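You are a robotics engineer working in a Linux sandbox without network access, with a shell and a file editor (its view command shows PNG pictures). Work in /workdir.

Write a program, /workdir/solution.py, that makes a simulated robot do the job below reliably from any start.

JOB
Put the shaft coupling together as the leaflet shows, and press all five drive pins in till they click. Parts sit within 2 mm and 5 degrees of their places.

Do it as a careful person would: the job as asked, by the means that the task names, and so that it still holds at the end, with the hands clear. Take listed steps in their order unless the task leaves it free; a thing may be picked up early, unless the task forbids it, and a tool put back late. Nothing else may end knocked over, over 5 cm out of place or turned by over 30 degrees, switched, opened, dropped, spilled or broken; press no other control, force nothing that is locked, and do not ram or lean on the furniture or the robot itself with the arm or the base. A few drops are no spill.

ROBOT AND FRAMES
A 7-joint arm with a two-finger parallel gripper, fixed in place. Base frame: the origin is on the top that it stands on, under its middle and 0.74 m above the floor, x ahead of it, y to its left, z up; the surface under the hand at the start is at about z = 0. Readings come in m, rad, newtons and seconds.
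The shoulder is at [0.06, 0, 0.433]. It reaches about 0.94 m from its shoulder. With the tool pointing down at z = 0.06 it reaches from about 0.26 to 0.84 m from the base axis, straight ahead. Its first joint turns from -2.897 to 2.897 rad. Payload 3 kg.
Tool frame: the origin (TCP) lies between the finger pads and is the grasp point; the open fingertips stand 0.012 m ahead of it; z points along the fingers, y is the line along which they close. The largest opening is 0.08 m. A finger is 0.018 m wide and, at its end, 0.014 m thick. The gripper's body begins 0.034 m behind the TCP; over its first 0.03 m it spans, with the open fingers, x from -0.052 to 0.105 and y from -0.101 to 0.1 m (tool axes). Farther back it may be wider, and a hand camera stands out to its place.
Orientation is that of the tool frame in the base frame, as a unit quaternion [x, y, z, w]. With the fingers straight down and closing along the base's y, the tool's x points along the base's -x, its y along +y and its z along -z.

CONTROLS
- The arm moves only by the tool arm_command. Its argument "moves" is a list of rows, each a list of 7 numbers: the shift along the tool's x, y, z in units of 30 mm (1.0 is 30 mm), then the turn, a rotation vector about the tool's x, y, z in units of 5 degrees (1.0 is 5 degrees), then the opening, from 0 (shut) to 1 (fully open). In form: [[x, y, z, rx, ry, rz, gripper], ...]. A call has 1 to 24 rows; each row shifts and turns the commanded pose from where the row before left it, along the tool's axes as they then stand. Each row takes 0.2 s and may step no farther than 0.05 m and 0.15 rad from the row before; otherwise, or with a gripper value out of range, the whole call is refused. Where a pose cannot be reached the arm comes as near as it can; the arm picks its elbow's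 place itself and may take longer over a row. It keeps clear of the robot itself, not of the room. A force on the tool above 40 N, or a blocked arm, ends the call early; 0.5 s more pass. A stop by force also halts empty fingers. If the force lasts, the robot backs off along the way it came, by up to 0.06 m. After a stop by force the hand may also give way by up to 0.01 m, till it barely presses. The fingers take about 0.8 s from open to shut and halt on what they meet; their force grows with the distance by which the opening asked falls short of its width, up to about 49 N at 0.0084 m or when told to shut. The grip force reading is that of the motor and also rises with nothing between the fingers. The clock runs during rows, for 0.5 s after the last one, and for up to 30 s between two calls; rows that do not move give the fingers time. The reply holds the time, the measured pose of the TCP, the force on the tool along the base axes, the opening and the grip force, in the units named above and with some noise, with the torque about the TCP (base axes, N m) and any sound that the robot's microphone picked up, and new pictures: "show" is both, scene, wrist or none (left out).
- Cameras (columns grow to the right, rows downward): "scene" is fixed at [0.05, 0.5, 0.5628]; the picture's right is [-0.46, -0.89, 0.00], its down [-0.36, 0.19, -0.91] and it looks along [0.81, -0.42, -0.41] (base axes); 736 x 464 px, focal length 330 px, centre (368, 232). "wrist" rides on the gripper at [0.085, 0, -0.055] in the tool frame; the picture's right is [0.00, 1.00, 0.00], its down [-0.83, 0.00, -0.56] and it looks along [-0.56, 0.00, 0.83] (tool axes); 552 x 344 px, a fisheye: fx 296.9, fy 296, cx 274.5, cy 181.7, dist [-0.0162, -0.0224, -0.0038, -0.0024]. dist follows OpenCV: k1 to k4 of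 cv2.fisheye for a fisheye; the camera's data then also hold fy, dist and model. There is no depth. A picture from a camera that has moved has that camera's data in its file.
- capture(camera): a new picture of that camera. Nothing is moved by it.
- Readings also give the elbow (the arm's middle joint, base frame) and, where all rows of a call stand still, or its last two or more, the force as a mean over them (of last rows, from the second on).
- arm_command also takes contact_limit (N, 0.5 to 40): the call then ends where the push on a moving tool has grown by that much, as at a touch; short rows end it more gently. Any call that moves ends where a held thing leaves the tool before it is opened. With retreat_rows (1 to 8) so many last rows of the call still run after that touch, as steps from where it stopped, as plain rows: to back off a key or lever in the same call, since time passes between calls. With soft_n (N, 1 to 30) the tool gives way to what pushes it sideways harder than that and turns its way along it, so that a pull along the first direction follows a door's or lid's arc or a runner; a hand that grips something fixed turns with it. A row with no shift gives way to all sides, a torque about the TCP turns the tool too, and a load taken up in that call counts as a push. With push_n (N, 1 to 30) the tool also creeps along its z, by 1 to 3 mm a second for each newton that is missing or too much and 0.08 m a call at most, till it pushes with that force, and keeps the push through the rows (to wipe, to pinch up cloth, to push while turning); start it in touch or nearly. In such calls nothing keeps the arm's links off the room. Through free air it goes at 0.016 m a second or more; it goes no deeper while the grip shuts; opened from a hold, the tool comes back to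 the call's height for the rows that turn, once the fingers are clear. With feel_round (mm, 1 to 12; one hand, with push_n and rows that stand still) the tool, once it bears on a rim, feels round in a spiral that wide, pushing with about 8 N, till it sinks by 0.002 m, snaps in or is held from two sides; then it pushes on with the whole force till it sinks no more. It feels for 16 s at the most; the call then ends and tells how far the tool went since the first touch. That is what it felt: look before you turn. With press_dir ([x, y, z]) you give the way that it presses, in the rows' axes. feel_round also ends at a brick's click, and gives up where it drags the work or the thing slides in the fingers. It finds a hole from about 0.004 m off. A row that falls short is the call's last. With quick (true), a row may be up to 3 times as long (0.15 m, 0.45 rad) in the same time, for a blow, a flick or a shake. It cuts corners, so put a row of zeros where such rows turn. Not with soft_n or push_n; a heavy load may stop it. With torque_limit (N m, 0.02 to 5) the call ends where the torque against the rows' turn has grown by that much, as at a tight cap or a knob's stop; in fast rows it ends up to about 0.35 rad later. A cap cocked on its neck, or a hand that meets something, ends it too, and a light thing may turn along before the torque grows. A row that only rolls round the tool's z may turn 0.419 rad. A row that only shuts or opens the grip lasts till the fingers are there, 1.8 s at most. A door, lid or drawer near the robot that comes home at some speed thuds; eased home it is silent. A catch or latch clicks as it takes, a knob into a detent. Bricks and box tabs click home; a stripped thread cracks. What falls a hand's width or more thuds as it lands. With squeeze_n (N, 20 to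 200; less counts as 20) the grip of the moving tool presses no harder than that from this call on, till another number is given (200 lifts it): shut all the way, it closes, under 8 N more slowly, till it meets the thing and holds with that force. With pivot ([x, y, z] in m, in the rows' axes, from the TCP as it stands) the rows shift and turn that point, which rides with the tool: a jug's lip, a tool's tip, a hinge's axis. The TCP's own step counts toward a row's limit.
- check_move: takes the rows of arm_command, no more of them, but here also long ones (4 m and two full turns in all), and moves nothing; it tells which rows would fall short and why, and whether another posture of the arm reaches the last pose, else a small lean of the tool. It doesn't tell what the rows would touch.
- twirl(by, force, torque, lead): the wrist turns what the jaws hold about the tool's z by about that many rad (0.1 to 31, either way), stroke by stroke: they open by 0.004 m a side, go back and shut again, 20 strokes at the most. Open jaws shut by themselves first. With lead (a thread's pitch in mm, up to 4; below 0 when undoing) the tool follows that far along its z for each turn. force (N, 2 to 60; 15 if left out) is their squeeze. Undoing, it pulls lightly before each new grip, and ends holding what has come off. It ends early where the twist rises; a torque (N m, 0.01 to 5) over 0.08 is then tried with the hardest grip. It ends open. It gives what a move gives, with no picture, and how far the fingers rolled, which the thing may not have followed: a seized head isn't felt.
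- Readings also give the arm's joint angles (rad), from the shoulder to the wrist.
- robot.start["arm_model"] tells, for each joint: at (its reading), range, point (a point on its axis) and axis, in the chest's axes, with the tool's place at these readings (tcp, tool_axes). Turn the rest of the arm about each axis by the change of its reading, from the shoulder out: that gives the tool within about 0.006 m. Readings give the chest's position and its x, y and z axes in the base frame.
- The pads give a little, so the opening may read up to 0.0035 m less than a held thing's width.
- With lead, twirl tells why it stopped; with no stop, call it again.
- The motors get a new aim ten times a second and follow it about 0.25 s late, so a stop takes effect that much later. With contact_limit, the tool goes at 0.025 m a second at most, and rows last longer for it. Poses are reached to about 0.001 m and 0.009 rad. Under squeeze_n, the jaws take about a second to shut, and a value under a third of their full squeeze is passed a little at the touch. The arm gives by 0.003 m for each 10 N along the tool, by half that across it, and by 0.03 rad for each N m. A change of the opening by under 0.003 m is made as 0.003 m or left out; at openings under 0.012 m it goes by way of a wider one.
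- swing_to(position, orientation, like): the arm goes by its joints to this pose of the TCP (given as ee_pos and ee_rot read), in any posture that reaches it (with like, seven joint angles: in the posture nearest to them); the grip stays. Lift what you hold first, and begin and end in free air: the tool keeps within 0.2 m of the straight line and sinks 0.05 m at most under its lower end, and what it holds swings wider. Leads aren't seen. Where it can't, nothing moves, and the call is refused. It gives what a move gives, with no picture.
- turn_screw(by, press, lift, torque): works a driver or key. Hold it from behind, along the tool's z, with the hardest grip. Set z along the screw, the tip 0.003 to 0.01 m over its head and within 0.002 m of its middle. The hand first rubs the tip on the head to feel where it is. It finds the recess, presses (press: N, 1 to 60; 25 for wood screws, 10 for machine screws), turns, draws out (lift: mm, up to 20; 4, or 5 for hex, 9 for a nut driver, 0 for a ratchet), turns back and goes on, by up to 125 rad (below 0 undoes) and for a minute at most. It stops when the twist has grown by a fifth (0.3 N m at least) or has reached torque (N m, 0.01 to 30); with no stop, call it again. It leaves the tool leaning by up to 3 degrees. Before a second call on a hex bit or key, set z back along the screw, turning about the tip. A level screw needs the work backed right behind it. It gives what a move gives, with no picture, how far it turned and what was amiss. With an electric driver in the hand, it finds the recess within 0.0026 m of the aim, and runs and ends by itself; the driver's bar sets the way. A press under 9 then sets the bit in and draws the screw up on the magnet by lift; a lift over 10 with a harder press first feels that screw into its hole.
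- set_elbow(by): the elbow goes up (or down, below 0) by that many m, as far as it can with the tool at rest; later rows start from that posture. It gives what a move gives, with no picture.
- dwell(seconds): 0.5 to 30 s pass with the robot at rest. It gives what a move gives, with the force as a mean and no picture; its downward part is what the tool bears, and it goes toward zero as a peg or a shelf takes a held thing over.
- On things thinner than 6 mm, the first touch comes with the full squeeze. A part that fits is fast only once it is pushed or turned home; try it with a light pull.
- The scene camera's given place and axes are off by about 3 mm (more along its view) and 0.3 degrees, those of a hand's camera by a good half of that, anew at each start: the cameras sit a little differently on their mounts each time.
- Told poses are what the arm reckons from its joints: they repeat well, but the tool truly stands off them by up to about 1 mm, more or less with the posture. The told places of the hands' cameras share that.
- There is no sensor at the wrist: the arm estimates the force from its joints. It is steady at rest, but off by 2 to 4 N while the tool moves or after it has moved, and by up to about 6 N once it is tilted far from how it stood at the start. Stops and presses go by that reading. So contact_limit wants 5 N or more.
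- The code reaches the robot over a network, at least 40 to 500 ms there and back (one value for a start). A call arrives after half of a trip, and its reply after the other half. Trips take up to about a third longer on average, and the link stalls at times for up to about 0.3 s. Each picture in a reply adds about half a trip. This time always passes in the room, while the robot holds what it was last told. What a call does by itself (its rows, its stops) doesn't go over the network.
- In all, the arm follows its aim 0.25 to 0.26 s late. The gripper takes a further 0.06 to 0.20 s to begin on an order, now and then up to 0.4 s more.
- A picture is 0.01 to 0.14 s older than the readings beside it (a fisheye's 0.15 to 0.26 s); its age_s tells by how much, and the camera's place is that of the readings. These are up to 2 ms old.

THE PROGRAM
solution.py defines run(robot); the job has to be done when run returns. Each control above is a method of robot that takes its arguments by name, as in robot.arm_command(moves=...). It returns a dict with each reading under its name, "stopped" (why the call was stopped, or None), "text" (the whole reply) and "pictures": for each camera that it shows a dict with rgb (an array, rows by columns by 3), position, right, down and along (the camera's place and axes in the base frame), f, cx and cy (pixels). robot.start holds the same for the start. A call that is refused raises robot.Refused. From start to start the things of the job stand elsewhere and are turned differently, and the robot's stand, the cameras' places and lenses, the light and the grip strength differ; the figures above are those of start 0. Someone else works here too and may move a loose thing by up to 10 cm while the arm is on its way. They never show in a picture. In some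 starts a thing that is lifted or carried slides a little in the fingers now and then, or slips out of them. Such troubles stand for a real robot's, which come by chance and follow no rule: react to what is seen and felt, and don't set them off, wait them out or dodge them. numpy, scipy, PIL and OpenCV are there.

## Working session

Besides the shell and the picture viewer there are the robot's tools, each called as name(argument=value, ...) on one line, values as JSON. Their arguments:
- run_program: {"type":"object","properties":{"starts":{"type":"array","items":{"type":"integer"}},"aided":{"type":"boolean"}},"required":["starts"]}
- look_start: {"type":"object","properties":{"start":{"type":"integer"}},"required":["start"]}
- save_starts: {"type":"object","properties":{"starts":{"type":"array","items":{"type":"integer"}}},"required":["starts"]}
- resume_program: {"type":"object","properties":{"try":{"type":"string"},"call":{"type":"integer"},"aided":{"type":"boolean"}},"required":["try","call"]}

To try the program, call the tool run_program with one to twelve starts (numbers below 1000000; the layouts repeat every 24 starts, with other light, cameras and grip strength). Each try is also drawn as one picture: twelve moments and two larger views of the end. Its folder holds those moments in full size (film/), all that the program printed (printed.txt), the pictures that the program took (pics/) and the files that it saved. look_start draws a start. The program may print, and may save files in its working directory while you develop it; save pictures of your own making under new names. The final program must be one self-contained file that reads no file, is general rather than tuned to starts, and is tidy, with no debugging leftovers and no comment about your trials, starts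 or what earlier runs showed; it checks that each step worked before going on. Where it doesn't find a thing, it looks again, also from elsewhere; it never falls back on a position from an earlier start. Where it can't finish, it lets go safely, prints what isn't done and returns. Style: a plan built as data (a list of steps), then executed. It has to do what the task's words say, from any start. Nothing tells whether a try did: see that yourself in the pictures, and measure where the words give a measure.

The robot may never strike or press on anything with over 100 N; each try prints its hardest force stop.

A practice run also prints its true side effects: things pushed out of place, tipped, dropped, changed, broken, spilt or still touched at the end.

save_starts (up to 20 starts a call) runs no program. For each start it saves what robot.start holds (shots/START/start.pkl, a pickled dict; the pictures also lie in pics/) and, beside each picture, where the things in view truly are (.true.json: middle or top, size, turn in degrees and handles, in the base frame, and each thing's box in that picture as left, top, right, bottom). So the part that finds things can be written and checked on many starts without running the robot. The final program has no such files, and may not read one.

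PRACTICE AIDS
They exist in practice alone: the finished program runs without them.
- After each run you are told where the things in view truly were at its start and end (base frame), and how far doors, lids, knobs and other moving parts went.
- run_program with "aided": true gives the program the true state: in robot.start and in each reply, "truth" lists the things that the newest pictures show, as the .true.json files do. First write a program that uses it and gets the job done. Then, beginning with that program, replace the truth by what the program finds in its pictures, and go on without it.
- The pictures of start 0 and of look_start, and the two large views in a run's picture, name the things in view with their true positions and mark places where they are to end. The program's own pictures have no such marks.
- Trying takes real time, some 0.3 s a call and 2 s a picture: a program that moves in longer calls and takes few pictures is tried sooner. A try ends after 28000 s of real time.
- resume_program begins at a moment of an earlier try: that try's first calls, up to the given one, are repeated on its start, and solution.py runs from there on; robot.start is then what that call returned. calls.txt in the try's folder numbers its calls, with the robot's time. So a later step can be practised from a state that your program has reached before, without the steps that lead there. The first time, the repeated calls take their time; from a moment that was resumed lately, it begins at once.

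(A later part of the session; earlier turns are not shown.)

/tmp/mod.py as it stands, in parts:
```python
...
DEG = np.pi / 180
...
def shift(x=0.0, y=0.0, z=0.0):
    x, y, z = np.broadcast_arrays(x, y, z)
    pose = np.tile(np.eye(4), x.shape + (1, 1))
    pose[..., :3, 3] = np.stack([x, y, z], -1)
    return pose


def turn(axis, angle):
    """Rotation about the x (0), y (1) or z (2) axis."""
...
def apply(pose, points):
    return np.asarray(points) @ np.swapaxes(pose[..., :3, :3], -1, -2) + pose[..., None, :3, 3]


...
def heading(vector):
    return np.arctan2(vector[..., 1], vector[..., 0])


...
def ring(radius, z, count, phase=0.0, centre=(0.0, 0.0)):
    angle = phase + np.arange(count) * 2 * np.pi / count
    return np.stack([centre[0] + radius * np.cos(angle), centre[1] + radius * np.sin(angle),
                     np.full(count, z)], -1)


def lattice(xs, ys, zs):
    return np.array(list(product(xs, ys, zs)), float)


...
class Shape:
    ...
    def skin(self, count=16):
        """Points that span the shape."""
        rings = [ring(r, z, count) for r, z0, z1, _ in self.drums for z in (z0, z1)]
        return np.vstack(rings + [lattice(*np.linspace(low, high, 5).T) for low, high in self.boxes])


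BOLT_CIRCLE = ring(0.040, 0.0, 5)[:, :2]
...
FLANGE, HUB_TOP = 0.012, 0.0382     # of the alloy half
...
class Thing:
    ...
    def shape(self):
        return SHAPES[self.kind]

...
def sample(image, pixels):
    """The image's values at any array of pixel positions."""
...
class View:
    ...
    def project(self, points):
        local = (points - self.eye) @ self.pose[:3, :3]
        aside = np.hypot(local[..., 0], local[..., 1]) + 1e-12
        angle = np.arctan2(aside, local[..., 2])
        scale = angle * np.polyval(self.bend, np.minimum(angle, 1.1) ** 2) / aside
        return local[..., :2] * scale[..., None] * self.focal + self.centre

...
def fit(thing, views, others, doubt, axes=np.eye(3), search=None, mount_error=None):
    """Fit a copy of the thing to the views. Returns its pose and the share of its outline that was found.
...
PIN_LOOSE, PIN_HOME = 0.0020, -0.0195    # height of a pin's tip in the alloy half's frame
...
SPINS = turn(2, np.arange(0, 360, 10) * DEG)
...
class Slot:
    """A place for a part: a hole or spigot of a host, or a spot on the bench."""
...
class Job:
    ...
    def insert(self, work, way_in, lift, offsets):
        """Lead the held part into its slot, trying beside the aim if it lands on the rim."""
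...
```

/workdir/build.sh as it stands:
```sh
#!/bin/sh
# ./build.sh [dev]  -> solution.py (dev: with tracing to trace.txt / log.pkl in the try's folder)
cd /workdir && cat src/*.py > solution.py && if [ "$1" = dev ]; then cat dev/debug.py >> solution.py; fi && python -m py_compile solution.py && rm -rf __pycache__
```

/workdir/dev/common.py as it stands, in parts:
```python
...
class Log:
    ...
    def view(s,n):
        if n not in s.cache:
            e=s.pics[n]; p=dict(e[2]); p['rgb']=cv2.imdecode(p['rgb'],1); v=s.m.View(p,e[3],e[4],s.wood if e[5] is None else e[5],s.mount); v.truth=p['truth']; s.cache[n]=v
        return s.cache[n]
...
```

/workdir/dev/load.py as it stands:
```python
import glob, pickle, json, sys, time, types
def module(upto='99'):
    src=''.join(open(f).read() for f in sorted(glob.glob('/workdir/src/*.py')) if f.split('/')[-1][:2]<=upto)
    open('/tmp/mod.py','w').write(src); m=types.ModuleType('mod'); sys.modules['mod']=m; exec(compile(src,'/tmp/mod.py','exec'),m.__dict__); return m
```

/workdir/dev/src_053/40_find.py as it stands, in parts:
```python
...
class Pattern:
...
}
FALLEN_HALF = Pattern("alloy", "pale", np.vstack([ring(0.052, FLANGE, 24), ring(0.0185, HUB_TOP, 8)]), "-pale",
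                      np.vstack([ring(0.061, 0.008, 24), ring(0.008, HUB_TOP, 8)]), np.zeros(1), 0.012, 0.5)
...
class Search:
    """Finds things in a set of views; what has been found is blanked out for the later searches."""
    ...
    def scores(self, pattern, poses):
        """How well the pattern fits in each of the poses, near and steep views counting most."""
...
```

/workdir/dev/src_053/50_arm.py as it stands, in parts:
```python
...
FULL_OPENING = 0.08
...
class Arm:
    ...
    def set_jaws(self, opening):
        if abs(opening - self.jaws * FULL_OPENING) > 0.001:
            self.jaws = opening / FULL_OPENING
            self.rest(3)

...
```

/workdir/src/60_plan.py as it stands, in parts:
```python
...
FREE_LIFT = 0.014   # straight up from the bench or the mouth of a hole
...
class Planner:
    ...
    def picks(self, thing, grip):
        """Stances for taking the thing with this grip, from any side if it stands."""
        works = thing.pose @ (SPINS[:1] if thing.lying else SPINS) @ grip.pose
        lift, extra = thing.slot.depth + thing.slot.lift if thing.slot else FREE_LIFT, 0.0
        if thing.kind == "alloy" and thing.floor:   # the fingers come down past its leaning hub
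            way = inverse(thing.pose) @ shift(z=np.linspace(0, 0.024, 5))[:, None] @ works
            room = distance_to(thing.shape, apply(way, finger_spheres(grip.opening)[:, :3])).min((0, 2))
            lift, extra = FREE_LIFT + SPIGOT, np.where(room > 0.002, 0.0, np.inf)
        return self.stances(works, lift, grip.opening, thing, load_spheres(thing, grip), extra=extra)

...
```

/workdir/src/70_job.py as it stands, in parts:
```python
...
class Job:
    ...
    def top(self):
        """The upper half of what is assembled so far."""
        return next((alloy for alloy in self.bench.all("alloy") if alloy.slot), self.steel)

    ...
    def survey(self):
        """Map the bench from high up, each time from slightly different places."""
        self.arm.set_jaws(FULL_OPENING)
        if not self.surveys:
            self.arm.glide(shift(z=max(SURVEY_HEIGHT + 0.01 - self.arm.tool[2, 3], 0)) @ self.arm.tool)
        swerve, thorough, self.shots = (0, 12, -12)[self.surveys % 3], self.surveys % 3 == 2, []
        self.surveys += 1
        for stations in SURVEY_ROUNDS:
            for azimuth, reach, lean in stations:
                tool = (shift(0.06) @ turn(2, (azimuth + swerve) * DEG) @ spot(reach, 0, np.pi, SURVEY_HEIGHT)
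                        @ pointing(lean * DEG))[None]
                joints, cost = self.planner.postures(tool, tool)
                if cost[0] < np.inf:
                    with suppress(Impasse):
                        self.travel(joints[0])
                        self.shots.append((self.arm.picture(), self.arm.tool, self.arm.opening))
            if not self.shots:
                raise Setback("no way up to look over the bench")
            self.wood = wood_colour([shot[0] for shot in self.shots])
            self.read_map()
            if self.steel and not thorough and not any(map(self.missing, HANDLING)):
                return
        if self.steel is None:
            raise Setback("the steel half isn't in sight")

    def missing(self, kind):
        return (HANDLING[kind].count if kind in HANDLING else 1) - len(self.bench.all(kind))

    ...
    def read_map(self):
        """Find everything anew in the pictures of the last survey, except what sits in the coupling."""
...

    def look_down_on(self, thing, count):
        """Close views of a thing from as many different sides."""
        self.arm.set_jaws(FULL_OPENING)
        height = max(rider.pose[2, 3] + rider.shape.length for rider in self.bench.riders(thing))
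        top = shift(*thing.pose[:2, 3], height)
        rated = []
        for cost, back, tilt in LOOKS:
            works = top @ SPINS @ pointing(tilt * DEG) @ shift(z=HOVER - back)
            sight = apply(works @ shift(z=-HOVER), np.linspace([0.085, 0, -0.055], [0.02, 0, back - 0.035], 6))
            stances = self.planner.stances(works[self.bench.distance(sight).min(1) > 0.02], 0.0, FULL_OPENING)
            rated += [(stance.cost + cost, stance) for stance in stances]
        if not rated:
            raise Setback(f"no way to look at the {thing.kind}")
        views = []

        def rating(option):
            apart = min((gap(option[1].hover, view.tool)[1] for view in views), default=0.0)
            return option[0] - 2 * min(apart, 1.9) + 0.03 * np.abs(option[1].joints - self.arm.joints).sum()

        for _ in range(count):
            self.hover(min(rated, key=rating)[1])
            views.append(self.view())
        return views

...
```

```bash
cd /workdir; export OMP_NUM_THREADS=1; python - <<'EOF'
p='src/40_find.py'; s=open(p).read()
s=s.replace('''FALLEN_HALF = Pattern(''','''PIN_IN_BORE = shift(-0.010, 0, -0.016) @ turn(1, 47 * DEG)  # leaning on the rim, in the frame of the bore's mouth
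SUNKEN_PIN = Pattern("pin", "black", apply(PIN_IN_BORE, lattice([0], [-0.004, 0, 0.004], [0.026, 0.031, 0.035, 0.039])),
                     "-black", apply(PIN_IN_BORE, lattice([0], [-0.013, 0.013], [0.034, 0.037, 0.040])), None, 0.0, 0.6)
FALLEN_HALF = Pattern(''')
open(p,'w').write(s)
EOF
cat > /tmp/t_bore.py <<'EOF'
import sys; sys.path.insert(0,'/workdir/dev')
from common import *
m=module('70'); globals().update(m.__dict__)
for run in sorted(glob.glob('/workdir/runs/056_*')):
    L=Log(m,run.split('/')[-1]); out=[]
    fs=[f for f in L.fits if f[2]=='alloy' and len(f[4])==2 and abs(f[9][2,3]-.05)<.004]
    seen=set()
    for f in fs[::-1]:
        if tuple(f[4]) in seen: continue
        seen.add(tuple(f[4])); views=[L.view(n) for n in f[4]]
        mouths=f[9]@shift(z=HUB_TOP)@SPINS; sc=Search(views).scores(SUNKEN_PIN,mouths)
        out.append(f'{f[4][0]}:{sc.max():.2f}'+(f'@{heading(mouths[sc.argmax(),:3,0])/DEG:.0f}' if sc.max()>.4 else ''))
    print(run[-3:],' '.join(out[::-1]))
EOF
python /tmp/t_bore.py
```

```text
200 84:0.15 110:0.19
201 90:0.19 111:0.15 131:0.18
202 65:0.16 76:0.17 87:0.16 103:0.17 118:0.16
203 
204 59:0.14 69:0.17 88:0.13
205 109:0.22 130:0.21 157:0.17 169:0.18 179:0.18 195:0.16 205:0.18 215:0.20 231:0.20 241:0.20
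206 
207 97:0.27 123:0.24
208 73:0.18 93:0.13 109:0.10 120:0.12 130:0.10 151:0.16 167:0.15 183:0.13 199:0.11 210:0.13
209 
210 63:0.21 88:0.19
211 99:0.99@-163 123:0.99@-154 138:0.96@-154 153:0.97@-164 176:0.99@-154 198:1.00@-149 213:0.92@-150 231:0.96@-147 248:0.99@-153 265:1.00@-156 281:0.98@-146 298:1.00@-150 313:1.00@-150
```

```bash
cd /workdir; export OMP_NUM_THREADS=1; python - <<'EOF'
p='src/60_plan.py'; s=open(p).read()
s=s.replace('''        lift, extra = thing.slot.depth + thing.slot.lift if thing.slot else FREE_LIFT, 0.0
''','''        sunk = max(thing.floor - apply(thing.pose, thing.shape.skin())[:, 2].min(), 0.0)    # if it leans into a hole
        lift, extra = thing.slot.depth + thing.slot.lift if thing.slot else FREE_LIFT + sunk, 0.0
''')
open(p,'w').write(s)
p='src/50_arm.py'; s=open(p).read()
s=s.replace("            self.jaws = opening / FULL_OPENING\n","            self.jaws = min(opening / FULL_OPENING, 1.0)\n")
open(p,'w').write(s)
p='src/70_job.py'; s=open(p).read()
s=s.replace('''    def look_down_on(self, thing, count):
''','''    def search_bore(self, views):
        """Look for a pin that has fallen into the alloy half's bore."""
        mouths = self.top.pose @ shift(z=HUB_TOP) @ SPINS
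        scores = Search(views).scores(SUNKEN_PIN, mouths)
        if scores.max() > SUNKEN_PIN.needs:
            self.bench.things.append(Thing("pin", mouths[scores.argmax()] @ PIN_IN_BORE, floor=mouths[0, 2, 3]))

    def look_down_on(self, thing, count):
''')
s=s.replace('''        self.read_map()
        for stand in [self.top]''','''        self.read_map()
        if due == "pin" and self.missing(due):
            self.search_bore(views)
        for stand in [self.top]''')
open(p,'w').write(s)
EOF
awk 'length>120{print FILENAME": "FNR}' src/*.py; cat dev/resume.py; grep -n "STEP" runs/056_start211/trace.txt | tail -3; tail -2 runs/056_start211/calls.txt
```

```text
"""python dev/resume.py TRY STEP [ENDSTEP] [extra.py]: dev build that resumes; prints the call number"""
import sys,pickle,subprocess,glob
d=glob.glob(f'/workdir/runs/{sys.argv[1]}*')[0]; n=int(sys.argv[2]); end=int(sys.argv[3]) if sys.argv[3:] else 99
t=[e[2]['time'] for e in pickle.load(open(d+'/log.pkl','rb')) if e[:2]==('state',n)][0]
call=min((abs(float(l.split()[1])-t),int(l.split()[0])) for l in open(d+'/calls.txt'))
subprocess.run(['./build.sh','dev'],cwd='/workdir')
open('/workdir/solution.py','a').write(f"\n_RESUME = ({d+'/log.pkl'!r}, {n}, {end})\n"+''.join(open(f).read() for f in sys.argv[4:]))
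print(d.split('/')[-1],'call',call)
335:[1475] STEP 16 set pin 4 into its hole
374:[1666] STEP 17 press pin 4 till it clicks
378:[1697] STEP 18 set pin 5 into its hole
1308 2493.5 s arm_command
1309 2495.4 s arm_command
```

```bash
cd /workdir; python dev/resume.py 056_start211 18
```

```text
056_start211 call (0.0, 939)
```

resume_program(try="056_start211", call=939, aided=true)

```text
start 211: the program ran to its end; ended at 1874 s after 102 calls; force stops 0; side effects: none; picture: runs/057_start211/film.png
truly, at the start (base frame, m): steel coupling half middle [0.725, 0.28, 0.023], turned 47.0 degrees; centring plug middle [0.406, 0.105, 0.02], turned -139.0 degrees; alloy coupling half middle [0.291, -0.133, 0.019], turned -25.0 degrees; buffer bush middle [0.602, 0.258, 0.01], turned 95.0 degrees; buffer bush middle [0.626, 0.456, 0.01], turned -9.0 degrees; buffer bush middle [0.669, 0.186, 0.01], turned 172.0 degrees; buffer bush middle [0.582, 0.048, 0.01], turned 98.0 degrees; buffer bush middle [0.846, 0.249, 0.01], turned 16.0 degrees; drive pin middle [0.814, 0.147, 0.008], turned 136.0 degrees; drive pin middle [0.619, -0.011, 0.008], turned -98.0 degrees; drive pin middle [0.552, -0.133, 0.008], turned -152.0 degrees; drive pin middle [0.631, 0.114, 0.008], turned 4.0 degrees; drive pin middle [0.465, 0.012, 0.008], turned 123.0 degrees; pin block middle [0.488, -0.12, 0.013], turned -135.0 degrees; shaft coupling leaflet middle [0.802, -0.079, 0.133], turned -134.0 degrees
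truly, at the end (base frame, m): steel coupling half middle [0.714, 0.336, 0.023], turned 46.0 degrees; centring plug middle [0.714, 0.336, 0.048], turned 23.0 degrees; alloy coupling half middle [0.714, 0.336, 0.069], turned 47.0 degrees; buffer bush middle [0.695, 0.371, 0.04], turned -22.0 degrees; buffer bush middle [0.675, 0.329, 0.04], turned 115.0 degrees; drive pin middle [0.71, 0.334, 0.086], turned -81.0 degrees; drive pin middle [0.75, 0.319, 0.052], turned -82.0 degrees; drive pin middle [0.709, 0.296, 0.052], turned 25.0 degrees; drive pin middle [0.742, 0.365, 0.052], turned -115.0 degrees; drive pin middle [0.416, 0.119, 0.008], turned -171.0 degrees
set pin 5 into its hole: the pin isn't where it was
The coupling is assembled and all five pins are pressed home.
```

```bash
cd /workdir; cut -c1-210 runs/057_start211/trace.txt | tail -50; sed -n 362,385p runs/056_start211/trace.txt | cut -c1-200
```

```text
[1688] STEP 18 set pin 5 into its hole
[1693]   fit_level pin v1 sup 0.00 d [0. 0. 0.] r [0. 0. 0.] TRUE-ERR [-32.9   17.24 -30.5 ] 
[1693]   fit_level pin v1 sup 0.80 d [-1.21 -0.45  0.02] r [ 0. -0.  0.] TRUE-ERR [ 5.89  0.79 -2.58] 
[1693] SHOVE off pin at [725.89 278.79  83.42] cost 4.2 tilt 20 step [-26.46  30.     0.  ] 0s
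[1724]   fit_level alloy v2 sup 0.87 d [ 4.33 -3.56 -0.14] r [ 0. -0.  0.] TRUE-ERR [ 0.16 -0.28 -0.32] yaw -1.0 
[1724]   fit_level alloy v2 sup 0.87 d [ 0.02 -0.02 -0.06] r [ 0.   -0.    0.51] TRUE-ERR [ 0.18 -0.3  -0.38] yaw -0.9 
[1727]   fit_level pin v3 sup 0.00 d [0. 0. 0.] r [0. 0. 0.] TRUE-ERR [-11.11 -10.21 -30.5 ] 
[1727]   fit_level pin v3 sup 0.41 d [-4.03  1.09 -0.06] r [ 0. -0. -0.] TRUE-ERR [ 25.86 -24.12  -2.64] 
[1727]   ANY REST pin v3 sup 0.53 [727.13 293.68  83.42] [ 0. -0. -1.]
[1727] SHOVE off pin at [721.86 279.88  83.36] cost 0.6 tilt 40 step [13.8  37.54  0.  ] 0s
[1751]    vias 1 0.1s
[1757]   fit_level alloy v4 sup 0.84 d [-0.69 -6.88  0.01] r [ 0. -0. -0.] TRUE-ERR [ 0.28 -0.63 -0.37] yaw 0.1 
[1757]   fit_level alloy v4 sup 0.83 d [-0.01 -0.04  0.02] r [ 0.   -0.    0.84] TRUE-ERR [ 0.28 -0.67 -0.35] yaw -0.6 
[1760]   fit_level pin v5 sup 0.00 d [0. 0. 0.] r [0. 0. 0.] TRUE-ERR [-28.14 -39.12 -30.5 ] 
[1760]   fit_level pin v5 sup 0.08 d [-0.4 -0.5 -0. ] r [-0.  0. -0.] TRUE-ERR [ 11.46 -54.62  -2.64] 
[1760]   ANY REST pin v5 sup 0.23 [720.8  289.56  83.35] [ 0. -0. -1.]
[1788] map 2s steel(0.714,0.335) block(0.487,-0.120) pinL(0.542,0.310) posts 24 leaflet True
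[1800]   fit_level alloy v14 sup 0.87 d [-0.38  0.18  0.41] r [-0. -0.  0.] TRUE-ERR [-0.11 -0.49  0.06] yaw -0.6 
[1800]   fit_level alloy v14 sup 0.87 d [-0.05 -0.01  0.04] r [-0.   -0.    0.77] TRUE-ERR [-0.16 -0.5   0.1 ] yaw -0.3 
[1800]   stock pin []
[1800] map 2s steel(0.714,0.335) block(0.487,-0.120) pinL(0.542,0.310) posts 24 leaflet True
[1800] PLAN w18 pin at [542.21 309.59   7.8 ] -> alloy3 cost 0.8 (0.2,0.2) tilts 45,-39 q [ 0.81  0.98  0.02  1.6  -0.76  1.16 -0.53] [ 0.27  0.84 -0.02  1.57  0.96  0.9  -2.11] 0.1s
[1810]   fit_level pin v15 sup 0.98 d [-0.6   0.29  0.05] r [-0.   -0.   -1.46] TRUE-ERR [-0.34 -0.43 -0.14] 
[1810]   fit_level pin v15 sup 0.98 d [0.45 0.97 0.05] r [-0.  -0.   1.2] TRUE-ERR [-0.34 -0.43 -0.15] 
[1810]   fit_level pin v15 sup 0.49 d [-0.91  1.28 -0.08] r [ 0.    0.   -0.82] TRUE-ERR [-0.66  0.56 -0.28] 
[1818]   pick True 0.0168
[1818]    vias 1 0.2s
[1824]   measure_grip pin v16 sup 0.91 d [ 0.13 -0.11 -0.68] r [-0.   0.6  0. ] TRUE-ERR [ 0.4  -0.18  0.77] 
[1824]   measure_grip pin v16 sup 0.92 d [ 0.36 -0.1  -0.92] r [-0.    0.31  0.  ] TRUE-ERR [ 0.44 -0.51  0.8 ] 
[1824]   fit_level alloy v16 sup 0.86 d [ 0.2  -0.16 -0.07] r [ 0.    0.   -0.41] TRUE-ERR [ 0.04 -0.67  0.03] yaw -0.7 
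[1832]   insert True way 10.0 off [ 0.34 -0.44  0.29] F [1.6, 1.7, -1.1]
[1838]   fit_seated pin v17 sup 0.88 d [-0.2  -0.38 -0.37] r [1.88 0.29 0.  ] TRUE-ERR [-0.53 -0.68  0.07] 
[1838] STEP 19 press pin 5 till it clicks
[1844]   fit_level alloy v18 sup 0.76 d [ 0.07  0.46 -0.11] r [0. 0. 0.] TRUE-ERR [ 0.11 -0.21 -0.08] yaw -0.7 
[1863]     arm_command   ['heard: snap'] F [-3.4, 1.8, 9.2] at [709.3 296.7  85.6]
[1867]   push True
[1867] STEP 20 move clear
[1874] END cpu 16 real 1038
[1612]   fit_level pin v178 sup 0.28 d [-3.36 -2.64 -0.06] r [ 0.    0.   -5.78] TRUE-ERR [ 0.13  0.45 -0.26] 
[1620]   pick True 0.0168
[1631] PLAN w18 pin at [427.7  308.54   7.8 ] -> alloy2 cost 1.5 (0.4,0.7) tilts 45,-39 q [ 0.49  0.64 -0.03  2.36  1.9   0.74  0.2 ] [ 0.42  0.67  0.07  1.85  2.21  0.09 -2.36] 0.2s
[1636]   fit_level pin v179 sup 0.96 d [ 0.04 -1.64  0.02] r [ 0.   -0.   -2.82] TRUE-ERR [-0.08 -1.43 -0.17] 
[1636]   fit_level pin v179 sup 0.96 d [ 1.22 -0.97  0.03] r [0.   0.   1.28] TRUE-ERR [-0.08 -1.44 -0.17] 
[1636]   fit_level pin v179 sup 0.44 d [-0.14 -2.7  -0.13] r [-0.   -0.    5.71] TRUE-ERR [-0.27 -2.49 -0.32] 
[1645]   pick True 0.0168
[1652]   measure_grip pin v180 sup 0.94 d [0.55 0.15 0.15] r [-0.    0.42  0.  ] TRUE-ERR [ 0.33 -0.14  0.64] 
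[1652]   measure_grip pin v180 sup 0.87 d [ 0.91  0.15 -0.18] r [-0.   -0.35  0.  ] TRUE-ERR [-0.06 -0.42  0.66] 
[1652]   fit_level alloy v180 sup 0.92 d [0.13 0.42 0.  ] r [ 0.    0.   -0.07] TRUE-ERR [-0.11  0.13  0.  ] yaw 0.1 
[1660]   insert True way 10.0 off [0.29 0.05 0.38] F [0.1, 0.0, -2.1]
[1666]   fit_seated pin v181 sup 0.93 d [ 0.09 -0.17 -0.21] r [-0.15  0.46  0.  ] TRUE-ERR [-0.4  -0.07  0.19] 
[1666] STEP 17 press pin 4 till it clicks
[1674]   fit_level alloy v182 sup 0.86 d [-0.6  -0.85 -0.18] r [ 0.   -0.    0.84] TRUE-ERR [-0.71 -0.71 -0.18] yaw -0.0 
[1693]     arm_command   ['heard: snap'] F [-5.4, -1.1, 12.3] at [684.  270.8  85.8]
[1697]   push True
[1697] STEP 18 set pin 5 into its hole
[1702]   fit_level pin v183 sup 0.77 d [-1.38 -0.5   0.31] r [ 3.3  -1.86 -0.12] TRUE-ERR [ 5.71  0.74 -2.29] 
[1702]   fit_level pin v183 sup 0.77 d [-1.38 -0.5   0.31] r [ 3.3  -1.86 -0.12] TRUE-ERR [ 5.71  0.74 -2.29] 
[1702]   ANY REST pin v183 sup 1.00 [726.48 278.2   69.78] [-0.93  0.34  0.09]
[1702] SHOVE off pin at [726.48 278.2   69.78] cost 0.7 tilt 20 step [-19.31  35.03   0.  ] 2s
[1738]   fit_level alloy v184 sup 0.80 d [ 2.85 -3.75 -0.27] r [ 0. -0.  0.] TRUE-ERR [ 0.83 -0.43 -0.45] yaw -4.0 
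[1738]   fit_level alloy v184 sup 0.84 d [ 0.04 -0.03 -0.11] r [ 0.   -0.   -1.27] TRUE-ERR [ 0.87 -0.46 -0.55] yaw -0.8 
[1744]   fit_level pin v185 sup 0.19 d [-1.63  3.31 -1.34] r [3.4  4.12 2.9 ] TRUE-ERR [-18.14 -14.49  16.43] 
```

View /workdir/runs/057_start211/film.png

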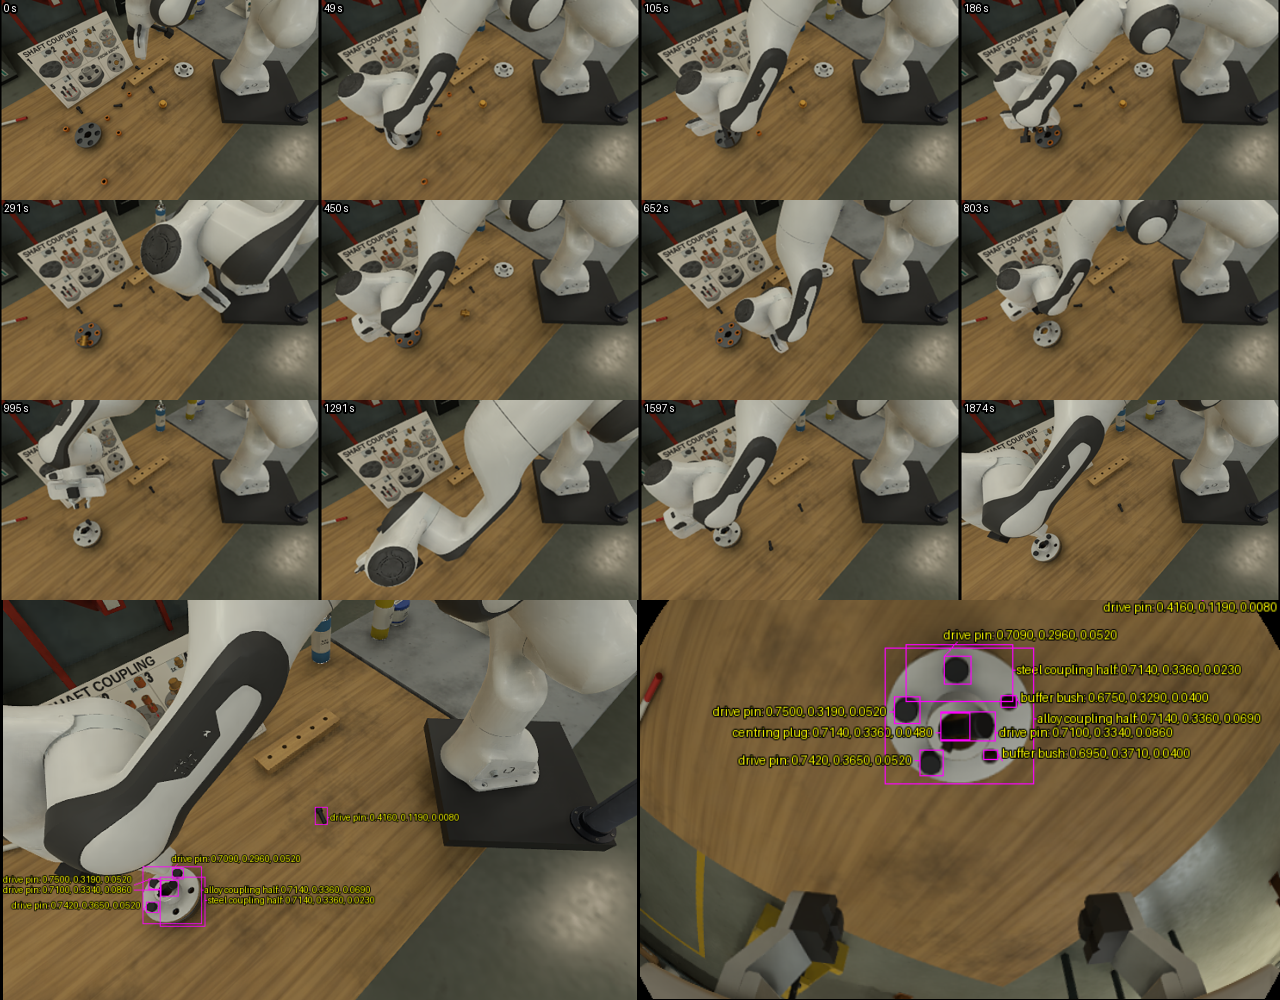

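```bash
cd /workdir; export OMP_NUM_THREADS=1; cat > /tmp/t_final.py <<'EOF'
import sys; sys.path.insert(0,'/workdir/dev')
from common import *
m=module('70'); globals().update(m.__dict__)
for run in sorted(glob.glob('/workdir/runs/05[67]_*')):
    L=Log(m,run.split('/')[-1]); out=[]
    fs=[f for f in L.fits if f[2]=='alloy' and abs(f[9][2,3]-.05)<.004]
    if not fs: continue
    cases=[(f[9],f[4]) for f in fs if len(f[4])==2][1::2][-3:]+[(fs[-1][9],[max(L.pics)])]
    for pose,ns in cases:
        al=Thing('alloy',pose); row=[]
        for x,y in BOLT_CIRCLE:
            pin=Thing('pin',pose@shift(x,y,PIN_HOME),Slot(np.eye(4),al)); r=[]
            tr=[t for t in L.view(ns[0]).truth if t['name'].startswith('drive') and np.linalg.norm(pin.middle-t['centre'])<.006]
            for n in ns:
                v=L.view(n); p,sup=fit(pin,[v],[al],[.001,.001,.003,4*DEG,4*DEG,0],search=[.002,.002,.008,0,0,0])
                face=apply(pin.pose,ring(.8*.0087,.043,16)); top=sample(v.classes['dull'],v.project(face)).mean()
                r.append(f'{sup:.1f}/{top:.1f}')
            row.append(('P' if tr else '-')+','.join(r))
        print(run[-3:],ns[0],' '.join(row))
EOF
python /tmp/t_final.py
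```

```text
200 84 -0.2/0.1,0.2/0.3 -0.4/0.2,0.2/0.1 -0.5/0.2,0.3/0.2 -0.2/0.1,0.3/0.3 -0.2/0.2,0.3/0.1
200 110 -0.2/0.2,0.2/0.3 -0.4/0.2,0.2/0.1 -0.5/0.2,0.4/0.2 P1.0/1.0,1.0/0.9 P1.0/1.0,1.0/1.0
200 127 P1.0/1.0 P1.0/1.0 P1.0/1.0 P1.0/1.0 P1.0/1.0
201 90 P1.0/1.0,1.0/1.0 -0.2/0.1,0.3/0.2 -0.2/0.3,0.3/0.2 -0.3/0.1,0.2/0.2 -0.4/0.2,0.2/0.1
201 111 P1.0/1.0,1.0/1.0 -0.2/0.1,0.4/0.2 P1.0/1.0,1.0/1.0 -0.3/0.1,0.2/0.2 -0.4/0.2,0.2/0.2
201 131 P1.0/1.0,1.0/1.0 P1.0/1.0,1.0/0.9 P1.0/1.0,1.0/1.0 P1.0/1.0,1.0/1.0 -0.3/0.3,0.2/0.2
201 138 P1.0/1.0 P1.0/1.0 P1.0/0.9 P1.0/1.0 P1.0/1.0
202 87 -0.3/0.2,0.3/0.1 -0.3/0.2,0.2/0.3 -0.3/0.2,0.2/0.1 -0.5/0.2,0.5/0.1 P1.0/1.0,1.0/1.0
202 103 -0.3/0.1,0.3/0.1 -0.3/0.1,0.2/0.3 -0.2/0.2,0.2/0.1 -0.5/0.2,0.6/0.2 P1.0/1.0,1.0/0.9
202 118 -0.3/0.2,0.3/0.2 -0.3/0.2,0.2/0.4 -0.5/0.2,0.2/0.1 -0.5/0.2,0.5/0.2 P1.0/1.0,1.0/1.0
202 142 P1.0/0.9 P1.0/1.0 P1.0/1.0 P1.0/1.0 P1.0/0.9
203 95 P1.0/1.0 P1.0/1.0 P1.0/0.9 P1.0/1.0 P1.0/1.0
204 59 -0.5/0.3,0.2/0.2 -0.3/0.2,0.3/0.1 -0.3/0.2,0.4/0.2 -0.2/0.1,0.4/0.3 -0.2/0.2,0.2/0.2
204 69 -0.5/0.3,0.2/0.2 -0.4/0.2,0.3/0.1 -0.3/0.2,0.5/0.2 -0.2/0.2,0.4/0.1 -0.2/0.1,0.2/0.2
204 88 -0.4/0.3,0.2/0.2 -0.3/0.2,0.3/0.1 P1.0/1.0,1.0/1.0 P1.0/1.0,1.0/1.0 -0.2/0.2,0.2/0.2
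204 106 P1.0/1.0 P1.0/1.0 P1.0/1.0 P1.0/0.9 P1.0/1.0
205 215 P1.0/0.8,1.0/1.0 P1.0/1.0,1.0/1.0 P1.0/1.0,1.0/1.0 P1.0/1.0,1.0/1.0 -0.4/0.2,0.2/0.2
205 231 P1.0/0.8,1.0/1.0 P1.0/1.0,1.0/1.0 P1.0/1.0,1.0/1.0 P1.0/1.0,1.0/1.0 -0.4/0.2,0.2/0.2
205 241 P1.0/0.8,1.0/1.0 P1.0/1.0,1.0/1.0 P1.0/1.0,1.0/1.0 P1.0/1.0,1.0/1.0 -0.4/0.3,0.3/0.3
205 243 P0.0/1.0 P0.0/0.5 P0.0/0.0 P0.0/0.0 -0.0/0.0
207 97 -0.4/0.1,0.3/0.2 -0.3/0.1,0.2/0.2 -0.5/0.4,0.4/0.3 -0.2/0.2,0.4/0.1 -0.2/0.2,0.4/0.2
207 123 -0.4/0.1,0.4/0.2 P0.9/1.0,1.0/1.0 P1.0/1.0,1.0/1.0 P1.0/1.0,0.0/0.4 -0.2/0.2,0.4/0.2
207 134 P1.0/1.0 P1.0/1.0 P1.0/0.9 P0.0/0.4 P1.0/1.0
208 183 P1.0/1.0,1.0/1.0 -0.4/1.0,0.5/0.9 P1.0/1.0,1.0/1.0 P0.9/0.4,1.0/1.0 P1.0/0.8,1.0/1.0
208 199 P1.0/1.0,1.0/1.0 -0.4/1.0,0.6/0.9 P1.0/1.0,1.0/1.0 P1.0/0.3,1.0/1.0 P1.0/0.8,1.0/1.0
208 210 P1.0/1.0,1.0/1.0 -0.3/0.3,0.4/0.1 P1.0/1.0,1.0/1.0 P0.9/0.3,1.0/1.0 P1.0/0.7,0.9/1.0
208 217 P1.0/1.0 P1.0/1.0 P1.0/1.0 P0.9/0.4 P1.0/0.8
210 63 -0.3/0.1,0.2/0.2 -0.2/0.3,0.6/0.2 -0.2/0.4,0.6/0.2 -0.4/0.2,0.2/0.2 -0.4/0.1,0.3/0.1
210 88 P1.0/1.0,1.0/1.0 P1.0/1.0,1.0/0.5 P0.9/1.0,1.0/0.7 -0.3/0.1,0.2/0.2 -0.4/0.1,0.3/0.1
210 100 P1.0/1.0 P1.0/0.4 P1.0/0.6 P1.0/1.0 P1.0/1.0
211 281 P1.0/0.5,1.0/1.0 P1.0/1.0,1.0/0.9 P1.0/1.0,0.8/1.0 -0.2/0.2,0.2/0.3 P1.0/0.5,1.0/1.0
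211 298 P1.0/0.6,1.0/1.0 P1.0/1.0,1.0/1.0 P1.0/1.0,0.7/0.9 -0.2/0.2,0.3/0.1 P1.0/0.4,1.0/1.0
211 313 P1.0/0.6,1.0/1.0 P1.0/1.0,1.0/1.0 P1.0/1.0,0.8/0.9 -0.2/0.2,0.3/0.2 P1.0/0.4,1.0/1.0
211 315 P1.0/1.0 P1.0/1.0 P0.9/0.8 -0.3/0.1 P1.0/1.0
211 13 P1.0/0.9,1.0/1.0 -0.3/0.1,0.5/0.3 -0.2/0.2,0.4/0.4 -0.2/0.1,0.2/0.2 P1.0/1.0,1.0/1.0
211 19 P1.0/0.9 -0.5/0.2 -0.2/0.1 P1.0/1.0 P1.0/1.0
```

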